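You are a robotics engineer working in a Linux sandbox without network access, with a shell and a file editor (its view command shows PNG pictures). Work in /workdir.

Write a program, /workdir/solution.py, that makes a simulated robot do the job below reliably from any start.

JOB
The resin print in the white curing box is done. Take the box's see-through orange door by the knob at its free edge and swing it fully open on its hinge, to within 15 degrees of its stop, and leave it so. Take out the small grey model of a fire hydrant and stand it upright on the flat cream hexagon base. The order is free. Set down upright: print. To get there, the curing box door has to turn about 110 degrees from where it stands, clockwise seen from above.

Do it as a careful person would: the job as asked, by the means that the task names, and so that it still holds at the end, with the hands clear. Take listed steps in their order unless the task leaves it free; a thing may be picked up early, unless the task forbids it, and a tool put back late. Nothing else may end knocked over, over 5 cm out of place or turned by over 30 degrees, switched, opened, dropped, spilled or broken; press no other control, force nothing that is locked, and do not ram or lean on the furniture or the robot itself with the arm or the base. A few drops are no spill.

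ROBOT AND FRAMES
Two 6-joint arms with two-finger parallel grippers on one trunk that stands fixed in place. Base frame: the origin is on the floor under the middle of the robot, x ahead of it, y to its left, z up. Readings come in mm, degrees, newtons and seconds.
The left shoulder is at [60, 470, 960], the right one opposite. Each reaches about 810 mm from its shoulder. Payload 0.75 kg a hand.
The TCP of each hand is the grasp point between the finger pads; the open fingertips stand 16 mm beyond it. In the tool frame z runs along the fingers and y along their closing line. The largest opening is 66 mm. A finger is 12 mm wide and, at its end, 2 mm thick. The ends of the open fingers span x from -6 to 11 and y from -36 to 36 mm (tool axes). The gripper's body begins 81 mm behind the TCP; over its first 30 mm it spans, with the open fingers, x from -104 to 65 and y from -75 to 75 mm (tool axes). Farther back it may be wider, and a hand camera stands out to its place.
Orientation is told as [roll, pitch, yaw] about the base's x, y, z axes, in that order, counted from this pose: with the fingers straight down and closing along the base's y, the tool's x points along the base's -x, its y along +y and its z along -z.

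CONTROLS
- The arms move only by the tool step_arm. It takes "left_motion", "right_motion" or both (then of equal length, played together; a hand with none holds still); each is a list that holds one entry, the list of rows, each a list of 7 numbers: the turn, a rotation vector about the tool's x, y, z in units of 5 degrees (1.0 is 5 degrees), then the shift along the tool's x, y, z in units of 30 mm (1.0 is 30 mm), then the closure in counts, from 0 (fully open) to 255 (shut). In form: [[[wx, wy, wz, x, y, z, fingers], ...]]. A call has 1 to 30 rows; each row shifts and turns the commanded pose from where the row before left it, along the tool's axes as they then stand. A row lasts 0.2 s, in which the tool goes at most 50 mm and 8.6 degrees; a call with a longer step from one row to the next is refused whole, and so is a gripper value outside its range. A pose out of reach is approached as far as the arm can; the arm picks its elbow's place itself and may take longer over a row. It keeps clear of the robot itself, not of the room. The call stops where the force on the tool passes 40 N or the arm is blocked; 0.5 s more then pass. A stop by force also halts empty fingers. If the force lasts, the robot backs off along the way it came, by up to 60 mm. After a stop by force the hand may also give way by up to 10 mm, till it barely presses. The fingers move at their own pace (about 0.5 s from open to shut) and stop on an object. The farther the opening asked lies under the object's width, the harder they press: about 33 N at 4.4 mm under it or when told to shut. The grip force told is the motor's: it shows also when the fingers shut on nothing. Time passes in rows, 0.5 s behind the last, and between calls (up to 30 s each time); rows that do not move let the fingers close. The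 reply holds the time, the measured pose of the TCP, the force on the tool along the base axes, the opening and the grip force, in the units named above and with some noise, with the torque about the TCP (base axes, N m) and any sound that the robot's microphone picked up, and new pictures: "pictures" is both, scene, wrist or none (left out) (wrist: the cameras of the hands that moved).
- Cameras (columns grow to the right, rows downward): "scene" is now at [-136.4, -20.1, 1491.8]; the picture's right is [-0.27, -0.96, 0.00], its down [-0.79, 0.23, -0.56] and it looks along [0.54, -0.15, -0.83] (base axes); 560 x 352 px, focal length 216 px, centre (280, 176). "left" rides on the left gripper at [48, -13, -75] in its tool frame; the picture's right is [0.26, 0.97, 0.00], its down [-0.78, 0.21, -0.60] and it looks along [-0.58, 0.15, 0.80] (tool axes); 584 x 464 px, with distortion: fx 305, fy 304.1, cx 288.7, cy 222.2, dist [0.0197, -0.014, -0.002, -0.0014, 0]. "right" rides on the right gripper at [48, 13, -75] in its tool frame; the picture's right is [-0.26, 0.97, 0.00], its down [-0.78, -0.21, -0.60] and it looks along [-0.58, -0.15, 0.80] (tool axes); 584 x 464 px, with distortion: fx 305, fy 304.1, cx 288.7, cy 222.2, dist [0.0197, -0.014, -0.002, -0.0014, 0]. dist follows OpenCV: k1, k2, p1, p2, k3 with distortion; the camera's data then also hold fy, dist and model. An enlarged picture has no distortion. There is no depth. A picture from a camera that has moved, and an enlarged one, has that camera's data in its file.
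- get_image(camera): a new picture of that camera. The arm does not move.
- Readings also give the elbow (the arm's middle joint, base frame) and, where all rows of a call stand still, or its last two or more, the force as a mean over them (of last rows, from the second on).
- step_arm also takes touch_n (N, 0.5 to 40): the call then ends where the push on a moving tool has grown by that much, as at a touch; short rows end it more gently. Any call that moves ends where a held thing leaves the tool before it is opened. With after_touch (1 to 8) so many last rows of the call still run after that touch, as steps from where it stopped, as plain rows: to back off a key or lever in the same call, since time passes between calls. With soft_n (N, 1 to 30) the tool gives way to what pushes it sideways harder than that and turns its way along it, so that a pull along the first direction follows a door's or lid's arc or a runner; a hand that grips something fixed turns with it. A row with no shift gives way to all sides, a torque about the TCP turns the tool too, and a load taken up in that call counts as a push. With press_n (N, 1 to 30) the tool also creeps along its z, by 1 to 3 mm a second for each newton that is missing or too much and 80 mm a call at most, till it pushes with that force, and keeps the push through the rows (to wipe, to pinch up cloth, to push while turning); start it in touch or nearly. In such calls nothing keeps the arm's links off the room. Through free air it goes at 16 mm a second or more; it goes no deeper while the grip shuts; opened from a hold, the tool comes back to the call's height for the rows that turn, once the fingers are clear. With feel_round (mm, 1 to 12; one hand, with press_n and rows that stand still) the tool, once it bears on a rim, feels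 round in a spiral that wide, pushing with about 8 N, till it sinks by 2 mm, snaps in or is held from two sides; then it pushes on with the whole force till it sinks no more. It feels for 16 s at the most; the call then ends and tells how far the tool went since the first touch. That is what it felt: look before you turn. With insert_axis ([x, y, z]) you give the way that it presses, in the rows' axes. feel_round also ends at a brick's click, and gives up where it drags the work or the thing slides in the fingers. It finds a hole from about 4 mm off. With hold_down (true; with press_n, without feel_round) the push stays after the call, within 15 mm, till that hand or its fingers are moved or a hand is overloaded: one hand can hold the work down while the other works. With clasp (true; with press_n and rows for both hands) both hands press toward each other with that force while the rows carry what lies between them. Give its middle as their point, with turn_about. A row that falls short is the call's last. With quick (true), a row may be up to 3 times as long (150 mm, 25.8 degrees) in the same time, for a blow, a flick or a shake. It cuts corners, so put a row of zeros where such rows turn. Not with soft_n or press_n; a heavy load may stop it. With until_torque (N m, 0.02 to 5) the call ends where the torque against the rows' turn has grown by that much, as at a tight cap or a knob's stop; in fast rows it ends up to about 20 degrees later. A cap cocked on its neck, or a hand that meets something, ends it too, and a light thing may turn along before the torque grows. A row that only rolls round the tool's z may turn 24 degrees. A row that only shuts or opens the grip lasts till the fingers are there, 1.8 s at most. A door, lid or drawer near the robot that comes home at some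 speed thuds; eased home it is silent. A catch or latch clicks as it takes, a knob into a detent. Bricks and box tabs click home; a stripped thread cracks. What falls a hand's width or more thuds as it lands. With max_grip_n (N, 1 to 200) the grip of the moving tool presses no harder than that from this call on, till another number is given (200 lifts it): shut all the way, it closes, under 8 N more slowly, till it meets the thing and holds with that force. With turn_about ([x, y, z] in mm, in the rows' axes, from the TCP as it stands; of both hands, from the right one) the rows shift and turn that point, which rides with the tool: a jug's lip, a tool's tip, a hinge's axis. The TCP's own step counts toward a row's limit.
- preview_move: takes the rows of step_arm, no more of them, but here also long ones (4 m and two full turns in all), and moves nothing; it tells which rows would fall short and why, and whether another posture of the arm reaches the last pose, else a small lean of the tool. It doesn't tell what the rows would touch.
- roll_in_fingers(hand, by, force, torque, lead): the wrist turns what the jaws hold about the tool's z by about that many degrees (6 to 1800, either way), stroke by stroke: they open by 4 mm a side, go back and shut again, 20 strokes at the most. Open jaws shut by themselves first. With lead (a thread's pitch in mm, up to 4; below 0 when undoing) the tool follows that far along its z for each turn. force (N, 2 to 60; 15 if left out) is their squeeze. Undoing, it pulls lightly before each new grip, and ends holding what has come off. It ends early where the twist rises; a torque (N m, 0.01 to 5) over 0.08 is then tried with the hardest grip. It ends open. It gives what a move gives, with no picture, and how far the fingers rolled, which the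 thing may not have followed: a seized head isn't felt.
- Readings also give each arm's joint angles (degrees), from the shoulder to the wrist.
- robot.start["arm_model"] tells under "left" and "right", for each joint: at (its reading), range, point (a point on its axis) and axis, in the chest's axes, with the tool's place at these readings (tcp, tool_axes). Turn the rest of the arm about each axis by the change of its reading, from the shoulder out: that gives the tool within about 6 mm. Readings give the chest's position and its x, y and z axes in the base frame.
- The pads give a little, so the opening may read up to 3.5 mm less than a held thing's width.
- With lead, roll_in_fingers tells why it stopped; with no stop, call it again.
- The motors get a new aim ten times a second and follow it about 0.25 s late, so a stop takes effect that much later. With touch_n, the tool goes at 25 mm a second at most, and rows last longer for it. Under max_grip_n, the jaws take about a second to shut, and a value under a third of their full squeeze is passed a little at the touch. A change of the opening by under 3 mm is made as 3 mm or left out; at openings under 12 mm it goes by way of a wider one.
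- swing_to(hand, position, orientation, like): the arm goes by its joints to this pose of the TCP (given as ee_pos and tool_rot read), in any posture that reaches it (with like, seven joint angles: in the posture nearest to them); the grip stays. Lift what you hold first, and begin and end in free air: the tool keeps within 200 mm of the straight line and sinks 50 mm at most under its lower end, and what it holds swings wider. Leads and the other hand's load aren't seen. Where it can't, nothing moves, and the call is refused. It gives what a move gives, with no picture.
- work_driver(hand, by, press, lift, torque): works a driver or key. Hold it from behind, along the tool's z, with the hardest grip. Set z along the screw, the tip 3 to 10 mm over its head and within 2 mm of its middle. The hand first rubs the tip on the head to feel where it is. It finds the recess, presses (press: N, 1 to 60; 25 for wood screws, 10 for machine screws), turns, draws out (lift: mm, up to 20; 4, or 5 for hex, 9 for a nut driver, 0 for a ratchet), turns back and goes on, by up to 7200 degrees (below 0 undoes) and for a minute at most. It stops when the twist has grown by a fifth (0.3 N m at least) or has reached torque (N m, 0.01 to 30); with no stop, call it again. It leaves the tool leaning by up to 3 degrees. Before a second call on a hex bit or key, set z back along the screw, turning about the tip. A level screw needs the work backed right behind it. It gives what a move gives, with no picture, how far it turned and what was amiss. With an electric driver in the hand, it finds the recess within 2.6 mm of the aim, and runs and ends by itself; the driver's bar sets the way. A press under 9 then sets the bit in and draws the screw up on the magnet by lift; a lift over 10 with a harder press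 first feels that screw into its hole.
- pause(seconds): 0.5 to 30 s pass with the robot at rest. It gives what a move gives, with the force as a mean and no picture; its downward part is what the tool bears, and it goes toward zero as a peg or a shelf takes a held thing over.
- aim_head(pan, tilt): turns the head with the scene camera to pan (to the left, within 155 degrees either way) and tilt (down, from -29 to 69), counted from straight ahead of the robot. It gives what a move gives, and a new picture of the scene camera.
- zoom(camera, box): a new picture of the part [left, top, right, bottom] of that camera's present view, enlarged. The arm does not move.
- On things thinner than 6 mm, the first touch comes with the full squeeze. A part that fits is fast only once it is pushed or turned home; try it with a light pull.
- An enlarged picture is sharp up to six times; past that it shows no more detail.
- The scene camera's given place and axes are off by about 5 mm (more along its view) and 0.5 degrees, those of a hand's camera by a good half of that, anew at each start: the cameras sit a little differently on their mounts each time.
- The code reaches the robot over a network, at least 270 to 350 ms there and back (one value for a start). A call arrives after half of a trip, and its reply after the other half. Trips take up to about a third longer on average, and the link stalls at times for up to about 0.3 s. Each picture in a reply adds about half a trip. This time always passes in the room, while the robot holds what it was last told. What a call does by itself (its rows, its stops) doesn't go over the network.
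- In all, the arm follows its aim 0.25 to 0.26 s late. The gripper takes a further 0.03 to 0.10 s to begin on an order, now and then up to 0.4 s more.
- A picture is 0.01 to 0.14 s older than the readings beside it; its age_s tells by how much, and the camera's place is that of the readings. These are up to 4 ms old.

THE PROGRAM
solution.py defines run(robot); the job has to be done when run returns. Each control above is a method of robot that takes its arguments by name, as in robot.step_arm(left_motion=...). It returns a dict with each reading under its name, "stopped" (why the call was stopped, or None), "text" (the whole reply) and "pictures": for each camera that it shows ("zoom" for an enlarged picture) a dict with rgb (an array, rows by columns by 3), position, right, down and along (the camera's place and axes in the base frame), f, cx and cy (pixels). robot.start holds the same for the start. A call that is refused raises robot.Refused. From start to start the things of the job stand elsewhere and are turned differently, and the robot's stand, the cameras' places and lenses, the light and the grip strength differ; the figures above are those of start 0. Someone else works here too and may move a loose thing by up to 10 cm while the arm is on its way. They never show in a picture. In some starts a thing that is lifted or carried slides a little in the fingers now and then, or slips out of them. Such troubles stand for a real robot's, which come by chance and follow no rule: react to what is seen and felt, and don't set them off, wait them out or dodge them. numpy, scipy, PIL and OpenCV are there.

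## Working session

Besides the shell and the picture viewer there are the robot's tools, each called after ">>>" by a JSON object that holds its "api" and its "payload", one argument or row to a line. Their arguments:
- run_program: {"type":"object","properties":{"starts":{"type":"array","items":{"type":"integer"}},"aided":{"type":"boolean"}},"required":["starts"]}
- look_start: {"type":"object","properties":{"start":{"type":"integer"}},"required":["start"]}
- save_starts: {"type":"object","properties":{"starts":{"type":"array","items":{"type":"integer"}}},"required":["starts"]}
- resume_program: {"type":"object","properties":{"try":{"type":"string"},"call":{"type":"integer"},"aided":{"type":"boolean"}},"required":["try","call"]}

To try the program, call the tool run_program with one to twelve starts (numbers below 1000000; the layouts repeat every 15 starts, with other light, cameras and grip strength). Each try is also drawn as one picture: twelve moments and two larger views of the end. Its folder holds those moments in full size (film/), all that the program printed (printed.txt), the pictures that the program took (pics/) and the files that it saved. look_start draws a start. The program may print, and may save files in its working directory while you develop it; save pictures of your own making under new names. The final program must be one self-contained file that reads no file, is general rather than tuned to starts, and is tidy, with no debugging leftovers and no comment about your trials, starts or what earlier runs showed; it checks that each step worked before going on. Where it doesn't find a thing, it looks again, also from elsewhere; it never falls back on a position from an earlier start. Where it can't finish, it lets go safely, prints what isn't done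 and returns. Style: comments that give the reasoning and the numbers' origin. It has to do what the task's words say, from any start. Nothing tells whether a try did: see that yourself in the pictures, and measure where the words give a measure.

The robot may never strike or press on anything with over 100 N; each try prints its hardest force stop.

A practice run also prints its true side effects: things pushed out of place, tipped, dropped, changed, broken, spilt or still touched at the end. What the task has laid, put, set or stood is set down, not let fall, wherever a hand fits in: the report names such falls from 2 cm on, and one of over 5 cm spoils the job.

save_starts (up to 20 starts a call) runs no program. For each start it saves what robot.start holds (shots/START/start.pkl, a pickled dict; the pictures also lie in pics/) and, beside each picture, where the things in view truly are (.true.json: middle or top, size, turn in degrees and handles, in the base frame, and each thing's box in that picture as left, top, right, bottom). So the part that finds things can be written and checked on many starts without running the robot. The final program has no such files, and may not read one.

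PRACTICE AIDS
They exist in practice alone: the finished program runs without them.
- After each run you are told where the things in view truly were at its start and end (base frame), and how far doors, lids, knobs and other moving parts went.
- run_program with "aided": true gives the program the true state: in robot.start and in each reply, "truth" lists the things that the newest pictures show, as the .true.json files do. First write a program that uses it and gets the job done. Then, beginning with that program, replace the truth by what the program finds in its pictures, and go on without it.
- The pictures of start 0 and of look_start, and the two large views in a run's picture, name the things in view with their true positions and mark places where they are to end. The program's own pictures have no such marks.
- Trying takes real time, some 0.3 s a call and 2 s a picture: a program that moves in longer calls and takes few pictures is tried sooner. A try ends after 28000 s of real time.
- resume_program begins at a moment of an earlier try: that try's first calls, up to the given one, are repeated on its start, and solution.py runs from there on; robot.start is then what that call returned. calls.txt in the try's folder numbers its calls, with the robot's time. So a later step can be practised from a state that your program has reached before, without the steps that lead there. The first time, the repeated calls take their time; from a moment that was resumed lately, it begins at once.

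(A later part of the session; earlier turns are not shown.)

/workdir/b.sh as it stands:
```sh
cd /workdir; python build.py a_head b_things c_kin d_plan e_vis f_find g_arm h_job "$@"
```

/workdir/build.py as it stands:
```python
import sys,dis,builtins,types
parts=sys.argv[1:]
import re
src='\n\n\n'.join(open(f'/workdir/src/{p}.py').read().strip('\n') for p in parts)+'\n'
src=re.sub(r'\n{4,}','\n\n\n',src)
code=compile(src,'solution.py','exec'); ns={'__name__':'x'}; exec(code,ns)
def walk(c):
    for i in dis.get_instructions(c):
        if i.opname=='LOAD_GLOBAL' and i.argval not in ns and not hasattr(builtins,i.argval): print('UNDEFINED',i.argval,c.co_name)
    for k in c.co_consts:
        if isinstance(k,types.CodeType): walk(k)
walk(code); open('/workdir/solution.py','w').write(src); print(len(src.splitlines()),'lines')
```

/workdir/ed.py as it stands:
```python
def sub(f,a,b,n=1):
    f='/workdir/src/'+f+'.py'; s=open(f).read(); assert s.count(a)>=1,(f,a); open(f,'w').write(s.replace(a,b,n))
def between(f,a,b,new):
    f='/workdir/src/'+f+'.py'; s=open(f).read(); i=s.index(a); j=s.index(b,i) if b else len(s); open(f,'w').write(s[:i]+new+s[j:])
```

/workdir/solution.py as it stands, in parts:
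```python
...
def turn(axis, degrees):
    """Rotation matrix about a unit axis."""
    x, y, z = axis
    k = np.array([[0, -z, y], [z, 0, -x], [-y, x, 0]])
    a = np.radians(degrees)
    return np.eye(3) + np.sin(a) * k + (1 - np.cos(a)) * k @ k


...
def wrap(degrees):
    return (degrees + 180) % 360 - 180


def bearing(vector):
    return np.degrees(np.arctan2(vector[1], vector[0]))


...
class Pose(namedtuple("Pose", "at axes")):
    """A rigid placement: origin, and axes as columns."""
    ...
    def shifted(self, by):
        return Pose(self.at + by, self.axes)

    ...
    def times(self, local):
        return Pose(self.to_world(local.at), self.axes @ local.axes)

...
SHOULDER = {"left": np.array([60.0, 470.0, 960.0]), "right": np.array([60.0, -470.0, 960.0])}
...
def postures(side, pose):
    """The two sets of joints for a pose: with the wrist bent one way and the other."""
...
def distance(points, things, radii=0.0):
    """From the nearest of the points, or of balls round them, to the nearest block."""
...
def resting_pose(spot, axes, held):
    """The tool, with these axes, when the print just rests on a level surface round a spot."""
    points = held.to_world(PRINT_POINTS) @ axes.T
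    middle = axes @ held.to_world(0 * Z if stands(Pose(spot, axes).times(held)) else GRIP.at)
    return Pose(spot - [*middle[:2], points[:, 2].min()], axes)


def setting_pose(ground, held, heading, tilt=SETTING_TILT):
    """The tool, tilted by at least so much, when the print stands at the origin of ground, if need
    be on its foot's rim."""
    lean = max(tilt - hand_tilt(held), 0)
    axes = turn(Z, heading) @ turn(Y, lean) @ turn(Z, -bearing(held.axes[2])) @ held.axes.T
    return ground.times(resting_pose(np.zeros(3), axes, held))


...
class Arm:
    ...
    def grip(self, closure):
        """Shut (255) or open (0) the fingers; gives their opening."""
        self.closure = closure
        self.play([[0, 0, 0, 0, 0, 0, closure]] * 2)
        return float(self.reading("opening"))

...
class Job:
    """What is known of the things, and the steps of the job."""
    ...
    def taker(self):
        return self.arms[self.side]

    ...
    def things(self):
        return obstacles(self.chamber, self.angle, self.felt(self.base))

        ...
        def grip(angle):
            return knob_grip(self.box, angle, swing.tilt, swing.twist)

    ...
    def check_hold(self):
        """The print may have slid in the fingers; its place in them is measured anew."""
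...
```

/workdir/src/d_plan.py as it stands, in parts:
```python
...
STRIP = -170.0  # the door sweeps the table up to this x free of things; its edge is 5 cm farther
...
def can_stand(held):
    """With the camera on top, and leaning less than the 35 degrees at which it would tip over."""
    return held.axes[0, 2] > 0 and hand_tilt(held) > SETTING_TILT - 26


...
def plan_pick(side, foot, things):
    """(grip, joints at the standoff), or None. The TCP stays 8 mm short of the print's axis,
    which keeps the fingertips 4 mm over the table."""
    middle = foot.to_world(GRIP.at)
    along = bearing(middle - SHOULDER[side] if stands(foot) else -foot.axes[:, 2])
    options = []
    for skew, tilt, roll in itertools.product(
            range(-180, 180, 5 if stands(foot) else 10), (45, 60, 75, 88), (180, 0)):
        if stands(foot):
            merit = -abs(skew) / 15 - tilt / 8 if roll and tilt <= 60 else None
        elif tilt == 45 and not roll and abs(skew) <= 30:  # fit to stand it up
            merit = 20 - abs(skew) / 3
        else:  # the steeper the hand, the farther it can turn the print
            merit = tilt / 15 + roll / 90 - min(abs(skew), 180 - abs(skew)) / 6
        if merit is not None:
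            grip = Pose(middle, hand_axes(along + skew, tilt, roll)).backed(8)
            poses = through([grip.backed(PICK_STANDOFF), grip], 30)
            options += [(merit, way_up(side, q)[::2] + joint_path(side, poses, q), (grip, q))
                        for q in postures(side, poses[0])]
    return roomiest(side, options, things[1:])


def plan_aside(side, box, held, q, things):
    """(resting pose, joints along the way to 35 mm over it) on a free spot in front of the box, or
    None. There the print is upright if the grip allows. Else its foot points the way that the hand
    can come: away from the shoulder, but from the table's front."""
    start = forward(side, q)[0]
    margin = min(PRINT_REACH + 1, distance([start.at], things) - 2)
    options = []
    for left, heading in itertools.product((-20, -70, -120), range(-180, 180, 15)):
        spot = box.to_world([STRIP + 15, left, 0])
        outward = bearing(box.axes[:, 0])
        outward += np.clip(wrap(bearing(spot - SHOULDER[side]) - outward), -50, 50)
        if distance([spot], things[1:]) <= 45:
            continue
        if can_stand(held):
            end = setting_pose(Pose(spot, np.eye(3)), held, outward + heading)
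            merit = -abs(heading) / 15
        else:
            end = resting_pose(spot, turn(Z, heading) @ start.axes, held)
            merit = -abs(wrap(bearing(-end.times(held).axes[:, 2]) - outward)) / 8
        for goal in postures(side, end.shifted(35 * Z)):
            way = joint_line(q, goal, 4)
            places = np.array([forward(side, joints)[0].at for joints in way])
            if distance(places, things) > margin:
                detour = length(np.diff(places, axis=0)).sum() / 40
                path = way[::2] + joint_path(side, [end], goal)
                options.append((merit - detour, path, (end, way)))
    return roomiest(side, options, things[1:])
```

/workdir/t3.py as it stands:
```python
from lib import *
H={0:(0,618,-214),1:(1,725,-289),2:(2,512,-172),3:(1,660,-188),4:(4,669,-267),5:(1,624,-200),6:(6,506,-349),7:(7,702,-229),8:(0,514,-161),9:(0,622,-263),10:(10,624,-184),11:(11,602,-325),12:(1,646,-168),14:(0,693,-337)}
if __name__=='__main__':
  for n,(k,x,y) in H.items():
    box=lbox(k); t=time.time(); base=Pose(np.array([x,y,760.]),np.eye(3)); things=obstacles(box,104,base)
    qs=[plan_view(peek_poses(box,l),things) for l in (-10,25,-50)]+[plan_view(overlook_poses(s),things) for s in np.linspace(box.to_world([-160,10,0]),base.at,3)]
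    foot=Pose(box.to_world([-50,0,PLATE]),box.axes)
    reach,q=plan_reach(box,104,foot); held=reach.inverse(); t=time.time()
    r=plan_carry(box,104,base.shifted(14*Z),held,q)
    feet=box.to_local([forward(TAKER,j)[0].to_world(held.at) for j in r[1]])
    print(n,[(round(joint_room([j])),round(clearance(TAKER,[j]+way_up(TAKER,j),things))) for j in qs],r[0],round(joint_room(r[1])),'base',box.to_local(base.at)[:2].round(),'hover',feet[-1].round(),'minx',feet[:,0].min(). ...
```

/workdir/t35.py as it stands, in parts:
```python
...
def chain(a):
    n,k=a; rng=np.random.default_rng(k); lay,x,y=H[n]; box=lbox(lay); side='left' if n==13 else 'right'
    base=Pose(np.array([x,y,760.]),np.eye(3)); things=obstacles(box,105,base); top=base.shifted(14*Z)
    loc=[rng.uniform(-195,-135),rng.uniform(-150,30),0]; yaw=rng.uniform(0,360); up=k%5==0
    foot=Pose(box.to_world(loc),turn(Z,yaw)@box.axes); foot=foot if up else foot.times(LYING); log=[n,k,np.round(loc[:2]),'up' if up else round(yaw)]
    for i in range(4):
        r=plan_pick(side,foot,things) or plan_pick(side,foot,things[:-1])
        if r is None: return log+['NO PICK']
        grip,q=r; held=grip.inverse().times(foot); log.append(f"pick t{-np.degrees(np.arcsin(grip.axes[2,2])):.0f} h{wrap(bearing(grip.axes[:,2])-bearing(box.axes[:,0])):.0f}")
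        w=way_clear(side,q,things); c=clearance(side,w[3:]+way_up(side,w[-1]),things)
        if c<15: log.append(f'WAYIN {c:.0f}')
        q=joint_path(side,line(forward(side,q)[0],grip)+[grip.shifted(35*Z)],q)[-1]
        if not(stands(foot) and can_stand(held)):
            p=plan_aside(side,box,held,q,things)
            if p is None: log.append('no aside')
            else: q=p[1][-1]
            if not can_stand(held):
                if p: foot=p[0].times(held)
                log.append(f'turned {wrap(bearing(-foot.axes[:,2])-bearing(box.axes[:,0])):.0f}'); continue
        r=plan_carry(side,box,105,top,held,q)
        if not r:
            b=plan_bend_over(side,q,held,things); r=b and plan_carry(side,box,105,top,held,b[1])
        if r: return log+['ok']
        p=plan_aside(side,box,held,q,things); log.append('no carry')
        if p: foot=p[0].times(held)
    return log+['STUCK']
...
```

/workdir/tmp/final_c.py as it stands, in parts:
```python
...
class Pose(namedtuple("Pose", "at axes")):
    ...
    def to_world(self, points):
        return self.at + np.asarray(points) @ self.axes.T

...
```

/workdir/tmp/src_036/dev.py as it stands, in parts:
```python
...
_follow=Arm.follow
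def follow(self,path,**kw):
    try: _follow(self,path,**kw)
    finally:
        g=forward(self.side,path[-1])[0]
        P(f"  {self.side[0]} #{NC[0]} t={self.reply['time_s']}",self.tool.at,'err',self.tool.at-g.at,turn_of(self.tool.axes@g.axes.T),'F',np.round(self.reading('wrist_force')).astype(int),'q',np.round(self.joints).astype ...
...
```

```bash
cd /workdir && cp -r src tmp/src_037pre && cat > /tmp/e.py <<'E'
import sys; sys.path.insert(0,'/workdir')
from ed import *
sub('d_plan','''        elif tilt == 45 and not roll and abs(skew) <= 30:  # fit to stand it up
            merit = 20 - abs(skew) / 3
        else:  # the steeper the hand, the farther it can turn the print
            merit = tilt / 15 + roll / 90 - min(abs(skew), 180 - abs(skew)) / 6
''','''        elif tilt <= 60 and not roll and abs(skew) <= 30:  # fit to stand it up
            merit = 60 - tilt / 3 - abs(skew) / 3
        else:  # a steep hand whose roll is mid-range can turn the print farthest
            merit = tilt / 3 - roll / 60 - min(abs(skew), 180 - abs(skew)) / 4
''')
sub('d_plan','''    for left, heading in itertools.product((-20, -70, -120), range(-180, 180, 15)):
        spot = box.to_world([STRIP + 15, left, 0])
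''','''    for x, left, heading in itertools.product(
            (STRIP + 15,) if can_stand(held) else (STRIP - 5,), (-20, -70, -120), range(-180, 180, 15)):
        spot = box.to_world([x, left, 0])
''')
sub('d_plan','''- outward)) / 8''','''- outward)) / 4''')
E
python /tmp/e.py; sed -i 's/for i in range(4):/for i in range(5):/' t35.py; sed -i 's|log.append(f"pick t{|log.append(f"pick s{0 if stands(foot) else wrap(bearing(grip.axes[:,2])-bearing(-foot.axes[:,2])):.0f} t{|' t35.py; time OMP_NUM_THREADS=1 OPENBLAS_NUM_THREADS=1 python t35.py 20 0 2 7 13 > tmp/chain_new.txt; f=new; echo $f $(grep -c "ok$" tmp/chain_$f.txt) $(grep -c WAYIN tmp/chain_$f.txt) $(grep -o pick tmp/chain_$f.txt | wc -l); grep -v "ok$" tmp/chain_$f.txt | cut -c1-170; grep -o " s-\?[0-9]*" tmp/chain_new.txt | sort | uniq -c | tr '\n' ' '
```

```text
new 77 2 140
0 8 [-175.   28.] 115 pick s-30 t45 h85 no aside no carry pick s-30 t45 h85 no aside no carry pick s-30 t45 h85 no aside no carry pick s-30 t45 h85 no aside no carry pick
2 17 [-144. -121.] 201 pick s-180 t60 h21 turned 126 pick s0 t45 h126 no aside no carry pick s0 t45 h126 no aside no carry pick s0 t45 h126 no aside no carry pick s0 t45 
7 9 [-143.  -98.] 217 pick s-180 t60 h37 turned -128 pick s-180 t75 h52 turned -113 pick s170 t75 h57 turned -98 pick s160 t75 h62 turned -83 pick s10 t75 h-73 turned -8 
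      6  s-10       1  s-170      15  s-180       3  s-20      14  s-30       1  s-40      60  s0      13  s10       1  s130       2  s140       1  s150       5  s160       4  s170       6  s20       4  s30       3  s40       1  s60 
real	3m7.365s
user	6m3.842s
sys	0m6.061s
```

```bash
cd /workdir && cat > /tmp/e.py <<'E'
import sys; sys.path.insert(0,'/workdir')
from ed import *
between('d_plan','    for x, left, heading in itertools.product(','        for goal in postures(side, end.shifted(35 * Z)):','''    for upright, left, heading in itertools.product(
            {False, can_stand(held)}, (-20, -70, -120), range(-180, 180, 15)):
        # A lying print goes farther from the box, where a steep hand has room over it.
        spot = box.to_world([STRIP + 15 if upright else STRIP - 5, left, 0])
        outward = bearing(box.axes[:, 0])
        outward += np.clip(wrap(bearing(spot - SHOULDER[side]) - outward), -50, 50)
        if distance([spot], things[1:]) <= 45:
            continue
        if upright:
            end = setting_pose(Pose(spot, np.eye(3)), held, outward + heading)
            merit = 60 - abs(heading) / 15
        else:
            end = resting_pose(spot, turn(Z, heading) @ start.axes, held)
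            merit = -abs(wrap(bearing(-end.times(held).axes[:, 2]) - outward)) / 4
''')
E
python /tmp/e.py; sh b.sh; awk 'length>100' solution.py; time OMP_NUM_THREADS=1 OPENBLAS_NUM_THREADS=1 python t35.py 20 0 2 13 11 > tmp/chain_new.txt; f=new; echo $f $(grep -c "ok$" tmp/chain_$f.txt) $(grep -c WAYIN tmp/chain_$f.txt) $(grep -o pick tmp/chain_$f.txt | wc -l); grep -E "STUCK|NO PICK|no aside|no carry|WAYIN" tmp/chain_$f.txt | cut -c1-200
cat > src/x9.py <<'E'
_bo=Job.bring_out
DROP=[1]
def bring_out(self):
    _bo(self)
    if DROP[0]:
        DROP[0]=0; P('   PRINT forced drop'); self.taker.grip(0); self.check_hold()
Job.bring_out=bring_out
E
sh b.sh dev x9
```

```text
1635 lines
new 80 2 126
13 2 [-179.  -96.] 293 pick s0 t60 h-67 no carry pick s0 t45 h-60 ok
13 3 [-190. -107.] 288 pick s0 t60 h-72 no carry pick s0 t45 h-60 ok
13 6 [-163.  -88.] 133 pick s-180 t75 h-47 turned -77 pick s30 t60 h-47 WAYIN 14 no carry pick s0 t45 h-24 no carry pick s0 t45 h-44 ok
13 7 [-157.   11.] 279 pick s0 t88 h-81 WAYIN 2 turned -51 pick s10 t45 h-41 ok
13 8 [-175.   28.] 115 pick s-180 t88 h-65 turned -50 pick s10 t60 h-40 no carry pick s0 t45 h-60 ok
13 11 [-187.  -60.] 217 pick s0 t88 h-143 turned -68 pick s30 t60 h-38 no carry pick s0 t45 h-60 no carry pick s0 t45 h-60 ok
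13 13 [-143.    4.] 292 pick s40 t75 h-28 turned -53 pick s10 t60 h-43 no carry pick s0 t45 h-60 ok
13 18 [-171.  -21.] 101 pick s-20 t60 h81 no carry pick s0 t45 h-24 no carry pick s0 t45 h-44 ok
13 19 [-170.   17.] 99 pick s-20 t60 h79 no carry pick s0 t45 h-24 no carry pick s0 t45 h-44 ok
1724 lines
real	3m7.312s
user	6m1.571s
sys	0m6.003s
```

>>> {"api": "run_program", "payload": {
  "starts": [148,43,103,1005,37,47],
  "aided": true
}}

```text
start 148: the program ran to its end; ended at 301 s after 139 calls; force stops 0; side effects: none; picture: runs/037_start148/film.png
truly, at the start (base frame, mm): curing box door middle [304.0, 316.0, 906.0], turned to 0.0 degrees (shut 0.0, open 110.0); bare hexagon base middle [628.0, 337.0, 767.0], turned 20.0 degrees; curing box middle [301.0, 421.0, 877.0], turned 89.0 degrees; bell print middle [415.0, 585.0, 782.0], turned 110.0 degrees; rough round base middle [495.0, 510.0, 764.0], turned 90.0 degrees; unpainted plaque middle [570.0, 515.0, 762.0], turned 6.0 degrees; turntable switch middle [505.0, 688.0, 777.0], turned to -9.0 degrees (shut -9.0, open 9.0); shaker cup middle [685.0, 580.0, 841.0], slid to -0.0 (shut 0.0, open 4.0)
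truly, at the end (base frame, mm): curing box door middle [193.0, 187.0, 906.0], turned to 107.3 degrees (shut 0.0, open 110.0); hydrant print middle [630.0, 335.0, 802.0], turned 163.0 degrees; bare hexagon base middle [628.0, 337.0, 767.0], turned 20.0 degrees; curing box middle [290.0, 407.0, 877.0], turned 99.0 degrees; bell print middle [415.0, 585.0, 782.0], turned 110.0 degrees; curing plate middle [290.0, 407.0, 821.0], turned to -0.3 degrees (shut 0.0, open 360.0); turntable switch middle [505.0, 688.0, 777.0], turned to -9.0 degrees (shut -9.0, open 9.0); turntable platter middle [505.0, 780.0, 801.0], turned to -0.0 degrees (shut 0.0, open 360.0); rough round base middle [495.0, 510.0, 764.0], turned 90.0 degrees
truly, parts that move: curing box door turns from 0 (shut) to 110 (open) degrees: 0 at the start, 0 to 107.3 on the way, 107.3 at the end; turntable switch turns from -9 (shut) to 9 (open) degrees: -9 at the start, -9 to -9 on the way, -9 at the end; shaker cup slides from 0 (shut) to 4 (open) mm: -0 at the start, -0 to -0 on the way, -0 at the end; start key slides from 0 (shut) to 2 (open) mm: -0 at the start, -0 to -0 on the way, -0 at the end; shaker switch turns from -9 (shut) to 9 (open) degrees: -9 at the start, -9 to -9 on the way, -9 at the end; turntable platter turns from 0 (shut) to 360 (open) degrees: -0 at the start, -0 to -0 on the way, -0 at the end; curing plate turns from 0 (shut) to 360 (open) degrees: -0.4 at the start, -0.5 to -0.3 on the way, -0.3 at the end
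Trouble: the print has slipped out.
The door is open.
The print stands on the base.

start 43: the program ran to its end; ended at 575 s after 225 calls; force stops 0; side effects: none; picture: runs/037_start43/film.png
truly, at the start (base frame, mm): curing box door middle [304.0, 316.0, 906.0], turned to 0.0 degrees (shut 0.0, open 110.0); bare hexagon base middle [628.0, 337.0, 767.0], turned 20.0 degrees; curing box middle [301.0, 420.0, 877.0], turned 89.0 degrees; unpainted plaque middle [570.0, 515.0, 762.0], turned 6.0 degrees
truly, at the end (base frame, mm): curing box door middle [190.0, 194.0, 906.0], turned to 105.2 degrees (shut 0.0, open 110.0); hydrant print middle [630.0, 339.0, 802.0], turned 146.0 degrees; bare hexagon base middle [628.0, 337.0, 767.0], turned 20.0 degrees; curing box middle [293.0, 410.0, 877.0], turned 96.0 degrees; curing plate middle [293.0, 410.0, 821.0], turned to 0.4 degrees (shut 0.0, open 360.0); turntable platter middle [505.0, 780.0, 801.0], turned to -0.0 degrees (shut 0.0, open 360.0)
truly, parts that move: curing box door turns from 0 (shut) to 110 (open) degrees: 0 at the start, 0 to 105.2 on the way, 105.2 at the end; start key slides from 0 (shut) to 2 (open) mm: -0 at the start, -0 to -0 on the way, -0 at the end; shaker switch turns from -9 (shut) to 9 (open) degrees: -9 at the start, -9 to -9 on the way, -9 at the end; shaker cup slides from 0 (shut) to 4 (open) mm: -0 at the start, -0 to -0 on the way, -0 at the end; turntable switch turns from -9 (shut) to 9 (open) degrees: -9 at the start, -9 to -9 on the way, -9 at the end; turntable platter turns from 0 (shut) to 360 (open) degrees: -0 at the start, -0 to -0 on the way, -0 at the end; curing plate turns from 0 (shut) to 360 (open) degrees: -0.1 at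 the start, -0.1 to 0.4 on the way, 0.4 at the end
Trouble: the print has slipped out.
Trouble: the print is not to be seen.
Trouble: the print is not to be seen.
The door is open.
The print stands on the base.

start 103: the program ran to its end; ended at 457 s after 219 calls; force stops 0; side effects: none; picture: runs/037_start103/film.png
truly, at the start (base frame, mm): curing box door middle [305.0, 315.0, 906.0], turned to 0.0 degrees (shut 0.0, open 110.0); bare hexagon base middle [628.0, 337.0, 767.0], turned 20.0 degrees; curing box middle [301.0, 419.0, 877.0], turned 90.0 degrees
truly, at the end (base frame, mm): curing box door middle [190.0, 195.0, 906.0], turned to 104.8 degrees (shut 0.0, open 110.0); hydrant print middle [630.0, 337.0, 802.0], turned 0.0 degrees; bare hexagon base middle [628.0, 337.0, 767.0], turned 20.0 degrees; curing box middle [294.0, 411.0, 877.0], turned 96.0 degrees; curing plate middle [294.0, 411.0, 821.0], turned to 0.2 degrees (shut 0.0, open 360.0); turntable platter middle [505.0, 780.0, 801.0], turned to -0.0 degrees (shut 0.0, open 360.0)
truly, parts that move: curing box door turns from 0 (shut) to 110 (open) degrees: 0 at the start, 0 to 105 on the way, 104.8 at the end; start key slides from 0 (shut) to 2 (open) mm: -0 at the start, -0 to -0 on the way, -0 at the end; shaker switch turns from -9 (shut) to 9 (open) degrees: -9 at the start, -9 to -9 on the way, -9 at the end; shaker cup slides from 0 (shut) to 4 (open) mm: -0 at the start, -0 to -0 on the way, -0 at the end; turntable switch turns from -9 (shut) to 9 (open) degrees: -9 at the start, -9 to -9 on the way, -9 at the end; turntable platter turns from 0 (shut) to 360 (open) degrees: -0 at the start, -0 to -0 on the way, -0 at the end; curing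 plate turns from 0 (shut) to 360 (open) degrees: -0.3 at the start, -0.3 to 0.2 on the way, 0.2 at the end
Trouble: the print has slipped out.
The door is open.
The print stands on the base.

start 1005: the program ran to its end; ended at 1073 s after 347 calls; force stops 1, the hardest at 40 N; side effects: none; picture: runs/037_start1005/film.png
truly, at the start (base frame, mm): curing box door middle [473.0, -27.0, 906.0], turned to 0.0 degrees (shut 0.0, open 110.0); bare hexagon base middle [618.0, -214.0, 767.0], turned -30.0 degrees; curing box middle [544.0, 49.0, 877.0], turned 45.0 degrees; start key middle [516.0, -64.0, 793.0], slid to -0.0 (shut 0.0, open 2.0)
truly, at the end (base frame, mm): curing box door middle [312.0, -9.0, 906.0], turned to 104.6 degrees (shut 0.0, open 110.0); hydrant print middle [621.0, -216.0, 802.0], turned -147.0 degrees; bare hexagon base middle [618.0, -214.0, 767.0], turned -30.0 degrees
truly, parts that move: curing box door turns from 0 (shut) to 110 (open) degrees: 0 at the start, 0 to 105.2 on the way, 104.6 at the end; start key slides from 0 (shut) to 2 (open) mm: -0 at the start, -0 to -0 on the way, -0 at the end; shaker switch turns from -9 (shut) to 9 (open) degrees: -9 at the start, -9 to -9 on the way, -9 at the end; shaker cup slides from 0 (shut) to 4 (open) mm: -0 at the start, -0 to -0 on the way, -0 at the end; turntable switch turns from -9 (shut) to 9 (open) degrees: -9 at the start, -9 to -9 on the way, -9 at the end; curing plate turns from 0 (shut) to 360 (open) degrees: -0 at the start, -0 to 2.3 on the way, 2 at the end
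Trouble: the print has slipped out.
Trouble: the print is not to be seen.
Trouble: the print is not to be seen.
Trouble: the print is not to be seen.
Trouble: the right arm stopped in row 7 (right hand): the force on the tool passed its limit at 40 N (the readings are from after the stop); the commanded pose is now the measured one.
The door is open.
The print stands on the base.

start 37: the program crashed; ended at 225 s after 88 calls; force stops 0; side effects: none; picture: runs/037_start37/film.png
truly, at the start (base frame, mm): curing box door middle [544.0, -27.0, 906.0], turned to 0.0 degrees (shut 0.0, open 110.0); bare hexagon base middle [702.0, -229.0, 767.0], turned -72.0 degrees; curing box middle [615.0, 49.0, 877.0], turned 45.0 degrees; start key middle [587.0, -64.0, 793.0], slid to -0.0 (shut 0.0, open 2.0)
truly, at the end (base frame, mm): curing box door middle [378.0, 0.0, 906.0], turned to 106.4 degrees (shut 0.0, open 110.0); hydrant print middle [665.0, 54.0, 851.0], turned 39.0 degrees; bare hexagon base middle [702.0, -229.0, 767.0], turned -72.0 degrees; curing box middle [613.0, 49.0, 877.0], turned 44.0 degrees; curing plate middle [613.0, 49.0, 821.0], turned to -0.9 degrees (shut 0.0, open 360.0); curing box cord middle [894.0, 290.0, 771.0]; shaker cup middle [1001.0, -110.0, 841.0], slid to -0.0 (shut 0.0, open 4.0); paint shaker middle [1001.0, -110.0, 795.0], turned 45.0 degrees; turntable platter middle [1015.0, 159.0, 801.0], turned to -0.0 degrees (shut 0.0, open 360.0)
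truly, parts that move: curing box door turns from 0 (shut) to 110 (open) degrees: 0 at the start, 0 to 106.5 on the way, 106.4 at the end; start key slides from 0 (shut) to 2 (open) mm: -0 at the start, -0 to -0 on the way, -0 at the end; shaker switch turns from -9 (shut) to 9 (open) degrees: -9 at the start, -9 to -9 on the way, -9 at the end; shaker cup slides from 0 (shut) to 4 (open) mm: -0 at the start, -0 to -0 on the way, -0 at the end; turntable switch turns from -9 (shut) to 9 (open) degrees: -9 at the start, -9 to -9 on the way, -9 at the end; curing plate turns from 0 (shut) to 360 (open) degrees: 0.2 at the start, -2.4 to 0.2 on the way, -0.9 at the end; turntable platter turns from 0 (shut) to 360 (open) degrees: -0 at the start, -0 to -0 on the way, -0 at the end
The print is not where it stood; backing out to look again.
Traceback (most recent call last):
  File "solution.py", line 1714, in run
    try: _run(Rec(robot))
         ~~~~^^^^^^^^^^^^
  File "solution.py", line 1624, in run
    if job.work():
       ~~~~~~~~^^
  File "solution.py", line 1231, in work
    self.take_print()
    ~~~~~~~~~~~~~~~^^
  File "solution.py", line 1400, in take_print
    if not (self.take_from_box() or self.take_from_table()):
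            ~~~~~~~~~~~~~~~~~~^^
  File "solution.py", line 1429, in take_from_box
    self.bring_out()
    ~~~~~~~~~~~~~~^^
  File "solution.py", line 1721, in bring_out
    _bo(self)
    ~~~^^^^^^
  File "solution.py", line 1469, in bring_out
    self.taker.move(*stations[2:], step=8.0)
    ~~~~~~~~~~~~~~~^^^^^^^^^^^^^^^^^^^^^^^^^
  File "solution.py", line 1118, in move
    self.follow(joint_path(self.side, poses[1:], self.joints), **options)
    ~~~~~~~~~~~^^^^^^^^^^^^^^^^^^^^^^^^^^^^^^^^^^^^^^^^^^^^^^^^^^^^^^^^^^
  File "solution.py", line 1668, in follow
    try: _follow(self,path,**kw)
         ~~~~~~~^^^^^^^^^^^^^^^^
  File "solution.py", line 1103, in follow
    return self.follow(aims[reached:], row, free, trust, resumptions - 1)
           ~~~~~~~~~~~^^^^^^^^^^^^^^^^^^^^^^^^^^^^^^^^^^^^^^^^^^^^^^^^^^^
TypeError: follow() takes 2 positional arguments but 6 were given

start 47: the program ran to its end; ended at 429 s after 171 calls; force stops 0; side effects: none; picture: runs/037_start47/film.png
truly, at the start (base frame, mm): curing box door middle [465.0, -4.0, 906.0], turned to 0.0 degrees (shut 0.0, open 110.0); bare hexagon base middle [512.0, -172.0, 767.0], turned -169.0 degrees; curing box middle [570.0, 0.0, 877.0], turned 0.0 degrees
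truly, at the end (base frame, mm): curing box door middle [366.0, 128.0, 906.0], turned to 107.7 degrees (shut 0.0, open 110.0); hydrant print middle [510.0, -175.0, 802.0], turned 97.0 degrees; bare hexagon base middle [512.0, -172.0, 767.0], turned -170.0 degrees
truly, parts that move: curing box door turns from 0 (shut) to 110 (open) degrees: 0 at the start, 0 to 107.7 on the way, 107.7 at the end; start key slides from 0 (shut) to 2 (open) mm: -0 at the start, -0 to -0 on the way, -0 at the end; shaker switch turns from -9 (shut) to 9 (open) degrees: -9 at the start, -9 to -9 on the way, -9 at the end; shaker cup slides from 0 (shut) to 4 (open) mm: -0 at the start, -0 to -0 on the way, -0 at the end; turntable switch turns from -9 (shut) to 9 (open) degrees: -9 at the start, -9 to -9 on the way, -9 at the end; curing plate turns from 0 (shut) to 360 (open) degrees: -0.2 at the start, -0.2 to 1.5 on the way, 1.5 at the end
Trouble: the print has slipped out.
The door is open.
The print stands on the base.
```

```bash
cd /workdir && sed -i 's/^def follow(self,path,\*\*kw):/def follow(self,path,*a,**kw):/; s/try: _follow(self,path,\*\*kw)/try: _follow(self,path,*a,**kw)/' src/dev.py; for s in 43 1005; do echo "== $s"; sed -n '/forced drop/,$p' runs/037_start$s/dev.txt | grep -E "loose|PRINT|TRUE hyd|plan_pick|plan_aside|STOPPED" | cut -c1-135 | awk '!(/TRUE/ && prev ~ /TRUE/ && ++n>1){print} !/TRUE/{n=0} {prev=$0}' | head -52; done; grep -E "STOPPED|TEXT" runs/037_start37/dev.txt | cut -c1-200; cat sl.py
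```

```text
== 43
   PRINT forced drop
   TRUE hydrant prin [423.0, 240.0, 778.0] [-182.7 -111.5   18. ] tilt 95 yaw 95.0
PRINT Trouble: the print has slipped out.
[36] find_loose [0.3, 0.27, 0.27] None
[37] find_loose [0.43, 0.41, 0.37] None
[38] find_loose [0.46, 0.41, 0.38] [527.4 463.  793.1] moved [-78.2 130.   24.5] [-82.4  56.7 -66.1] centre [555.1 466.4 791.3] axis [9
[39] refind_loose [0.35, 0.33, 0.32] None
[40] find_loose [0.36, 0.36, 0.35] None
[41] find_loose [0.45, 0.44, 0.38] None
[42] find_loose [0.24, 0.24, 0.24] None
PRINT Trouble: the print is not to be seen.
[54] find_loose [0.29, 0.27, 0.27] None
[55] find_loose [0.44, 0.42, 0.41] None
[56] find_loose [0.46, 0.46, 0.42] [526.8 463.  793.3] moved [-79.2 128.8  25.5] [-80.7  56.9 -64.9] centre [554.5 466.4 792. ] axis [9
[57] refind_loose [0.34, 0.3, 0.29] None
[58] find_loose [0.4, 0.34, 0.34] None
[59] find_loose [0.49, 0.46, 0.41] [378.5 245.9 781.2] moved [-72.1   2.1  17. ] [-87.   58.7 -61.2] centre [405.8 250.1 776.9] axis [ 
[60] refind_loose [0.62, 0.59, 0.58] [378.4 246.1 779.6] moved [-0.1  0.2 -1.5] [-1.4 -0.3 -0.2] centre [405.7 250.1 775.4] axis [ 97.8
plan_pick [407.8 250.4 782.6] head -172 tilt 60 camtop False foot towards -172 stands False q [-22.  43.  67. -15.  96. 152.] 0.5
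[61] refind_loose [0.28, 0.27, 0.27] None
[62] find_loose [0.24, 0.23, 0.21] None
PRINT Trouble: the print is not to be seen.
[74] find_loose [0.28, 0.28, 0.27] None
[75] find_loose [0.45, 0.4, 0.39] [377.1 242.  778.5] moved [-67.1 -50.6  13.9] [-85.7  59.4 -61.9] centre [404.5 245.9 774.4] axis [ 9
[76] refind_loose [0.59, 0.58, 0.58] [376.8 241.6 780.8] moved [-0.3 -0.4  2.3] [ 1.7  1.2 -0.4] centre [404.1 245.5 776.2] axis [ 97.7
plan_pick [406.1 245.8 783.5] head -172 tilt 60 camtop False foot towards -172 stands False q [-23.  43.  67. -15.  96. 151.] 0.5
[77] refind_loose [0.52, 0.48, 0.45] [398.7 233.6 788.8] moved [21.9 -8.   8. ] [ 2.4  4.8 -4.4] centre [425.8 235.6 782.1] axis [ 96.8
[78] refind_loose [0.63, 0.56, 0.51] [400.6 235.1 787. ] moved [ 1.9  1.5 -1.8] [ 1.4 -7.7  2.9] centre [428.2 238.6 784. ] axis [ 98.6
[79] refind_loose [0.61, 0.6, 0.59] [401.5 236.3 787.2] moved [0.9 1.2 0.2] [-0.7 -0.2  0.4] centre [429.1 239.9 784.2] axis [ 98.6  13
[80] refind_loose [0.65, 0.63, 0.62] [401.7 237.  786.5] moved [ 0.3  0.7 -0.7] [-0.   0.1  0.2] centre [429.3 240.7 783.5] axis [ 98.5
   TRUE hydrant prin [423.0, 240.0, 814.0] [-182.7 -111.5   54. ] tilt 94 yaw 97.0
plan_aside [413.1 268.8 795.8] head 77 tilt 41 camtop True foot towards -103 q [-47.  40.  89.  39.  85.  41.] 1.0
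   TRUE hydrant prin [407.0, 271.0, 804.0] [-150.2  -98.8   44. ] tilt 54 yaw 161.0
   TRUE hydrant prin [423.0, 268.0, 827.0] [-154.8 -114.4   67. ] tilt 15 yaw -175.0
PRINT The door is open.
PRINT The print stands on the base.
== 1005
   PRINT forced drop
   TRUE hydrant prin [497.0, -109.0, 778.0] [-145.   -78.5   18. ] tilt 95 yaw 67.0
PRINT Trouble: the print has slipped out.
[29] find_loose [0.41, 0.4, 0.39] None
[30] find_loose [0.46, 0.43, 0.4] [462.8 -89.1 782. ] moved [-52.8  47.8  30.2] [-24.7  93.3 -49.7] centre [490.  -95.5 781. ] axis [ 9
[31] refind_loose [0.57, 0.57, 0.57] [462.9 -88.7 782.4] moved [0.1 0.4 0.4] [ 1.2  1.8 -1.1] centre [490.  -95.6 780.4] axis [ 96.7 -2
plan_pick [482.9 -97.6 786.2] head 26 tilt 45 camtop False foot towards 166 stands False q [ 50.  23. 116. -91.  17. 109.] 3.3
[32] refind_loose [0.57, 0.57, 0.47] [455.7 -79.9 779.9] moved [-7.2  8.8 -2.5] [ 2.1 -0.9  0.4] centre [482.9 -86.6 778.1] axis [ 96.9
[33] refind_loose [0.44, 0.42, 0.41] None
[34] find_loose [0.43, 0.42, 0.4] None
[35] find_loose [0.53, 0.53, 0.5] [ 468.4 -100.2  772.5] moved [83.  -8.  22.9] [-21.2  93.8 -50.7] centre [ 495.3 -107.9  771.8] axis 
[36] refind_loose [0.6, 0.6, 0.59] [ 468.4 -100.3  773.4] moved [-0.  -0.1  0.9] [-2.1  1.7  0.1] centre [ 495.3 -108.   772.2] axis [ 
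plan_pick [ 488.2 -109.7  777.9] head 24 tilt 45 camtop False foot towards 164 stands False q [ 49.  23. 117. -97.  17. 115.] 3.7
[37] refind_loose [0.57, 0.56, 0.45] [454.6 -80.2 778.8] moved [-13.8  20.1   5.5] [-0.6  1.5  2.3] centre [481.8 -86.8 777. ] axis [ 9
[38] refind_loose [0.42, 0.41, 0.41] None
[39] find_loose [0.44, 0.41, 0.41] None
[40] find_loose [0.41, 0.4, 0.4] None
PRINT Trouble: the print is not to be seen.
[48] find_loose [0.31, 0.3, 0.3] None
[49] find_loose [0.43, 0.43, 0.41] None
[50] find_loose [0.46, 0.37, 0.37] [ 543.4 -251.7  759.9] moved [-66.4 -35.7   6.7] [-67.9  59.8  -3.5] centre [ 561.2 -230.1  759.5] a
[51] refind_loose [0.37, 0.36, 0.35] None
[52] find_loose [0.51, 0.51, 0.4] [ 468.4 -100.8  773.6] moved [83.5 -9.5 24.9] [-24.4  93.5 -52.6] centre [ 495.3 -108.4  772.5] axis 
[53] refind_loose [0.61, 0.6, 0.6] [ 468.6 -100.4  773.2] moved [ 0.2  0.3 -0.4] [ 1.8 -0.4 -0.2] centre [ 495.5 -108.1  772. ] axis [ 
plan_pick [ 488.4 -109.9  777.8] head 24 tilt 45 camtop False foot towards 164 stands False q [ 49.  23. 116. -97.  17. 115.] 3.5
[54] refind_loose [0.55, 0.55, 0.47] [454.7 -80.4 779.1] moved [-13.8  20.    5.9] [0.3 1.4 2.2] centre [481.9 -87.  777.3] axis [ 96.9
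[55] refind_loose [0.42, 0.41, 0.38] None
[56] find_loose [0.42, 0.38, 0.38] None
[57] find_loose [0.5, 0.49, 0.47] [ 550.9 -331.9  810.7] moved [-23.3 -80.7  57.4] [-90.1 -82.8 131.8] centre [ 531.7 -352.1  812.9] ax
[58] refind_loose [0.38, 0.38, 0.36] None
PRINT Trouble: the print is not to be seen.
[66] find_loose [0.37, 0.31, 0.31] None
[67] find_loose [0.43, 0.41, 0.4] None
[68] find_loose [0.46, 0.44, 0.39] [ 541.9 -250.5  763. ] moved [-68.6 -33.3   9.1] [-67.9  61.5  -3.7] centre [ 560.  -229.2  762.3] a
[69] refind_loose [0.36, 0.34, 0.33] None
[70] find_loose [0.49, 0.41, 0.4] [ 468.6 -100.9  773.1] moved [83.1 -8.3 23.5] [-23.7  93.9 -52.8] centre [ 495.5 -108.6  772.2] axis 
[71] refind_loose [0.62, 0.61, 0.61] [ 468.8 -100.8  773. ] moved [ 0.2  0.2 -0.1] [0.1 0.7 0.1] centre [ 495.7 -108.4  771.8] axis [ 9
plan_pick [ 488.6 -110.2  777.5] head 24 tilt 45 camtop False foot towards 164 stands False q [ 49.  23. 117. -97.  17. 115.] 3.1
[72] refind_loose [0.57, 0.56, 0.47] [454.5 -80.4 778.8] moved [-14.3  20.4   5.8] [-0.4  1.2  2.2] centre [481.6 -87.  777. ] axis [ 9
[73] refind_loose [0.39, 0.37, 0.37] None
[74] find_loose [0.43, 0.4, 0.39] None
[75] find_loose [0.43, 0.41, 0.39] None
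PRINT Trouble: the print is not to be seen.
[83] find_loose [0.35, 0.31, 0.3] None
[84] find_loose [0.43, 0.42, 0.39] None
[85] find_loose [0.44, 0.4, 0.39] None
[86] find_loose [0.54, 0.53, 0.53] [ 469.1 -101.7  773.5] moved [85.6 -1.5 13.3] [-25.7  90.4 -54.4] centre [ 496.  -109.2  772.4] axis
[87] refind_loose [0.62, 0.6, 0.59] [ 469.4 -101.1  773.2] moved [ 0.3  0.5 -0.3] [ 1.2 -0.2 -0.3] centre [ 496.3 -108.8  772. ] axis [
plan_pick [ 490.5 -109.3  779. ] head 14 tilt 60 camtop False foot towards 164 stands False q [ 48.  27.  98. -30.  34.  57.] 3.2
[88] refind_loose [0.55, 0.55, 0.46] [467.2 -84.  782.8] moved [-2.2 17.1  9.7] [-0.5  0.5  1.3] centre [494.2 -91.1 781.5] axis [ 96.6
[89] refind_loose [0.55, 0.55, 0.54] [467.2 -84.5 782.2] moved [ 0.  -0.5 -0.6] [-0.6  0.1  0.2] centre [494.3 -91.5 780.9] axis [ 96.7
[90] refind_loose [0.52, 0.5, 0.44] [465.6 -84.6 781.3] moved [-1.6 -0.1 -1. ] [ 3.1 -0.8 -0.2] centre [492.7 -91.6 780. ] axis [ 96.7 
   STOPPED step_arm stopped in row 5 (right hand): the held thing left the tool; the commanded pose is now the measured one
from lib import *
# usage: sl.py run idx,idx,.. cols scale
SH=dict(find_chamber=lambda p:(CHAMBER_SHAPE,Pose(p.to_world(PLATE*Z),p.axes)),find_print=lambda p:(PRINT_SHAPE,p),find_held=lambda p:(HELD_SHAPE,p.times(GRIP)),find_base=lambda p:(BASE_SHAPE,p),find_knob=lambda p:([KNOB_PARTS],p),find_box=lambda p:(BOX_SHAPE,p),refind_box=lambda p:(BOX_SHAPE,p),find_loose=lambda p:(PRINT_SHAPE,p),refind_loose=lambda p:(HELD_SHAPE,p.times(GRIP)),find_base_under=lambda p:([[BASE_TOP]],p))
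ims=[]; s=float(sys.argv[3])
for spec in sys.argv[1].split():
  run,idx=spec.split(':'); L=load(run)
  for i in map(int,idx.split(',')):
    e=L[i]; v=View.of(e['pic']); im=canvas(v,s,0.8)
    for name,a,r,q in e['calls']:
        if isinstance(r,tuple) and name in SH: show(im,v,*SH[name](Pose(*r[1:])),s,(0,255,0) if 'print' in name or 'held' in name else (255,200,0),7)
    ims.append(label(im,f"{run[-9:]} {i} "+' '.join(f"{c[0][5:]}{c[3][:1]}" for c in e['calls'])))
mont(ims,'tmp/m.png',int(sys.argv[2]),1)
```

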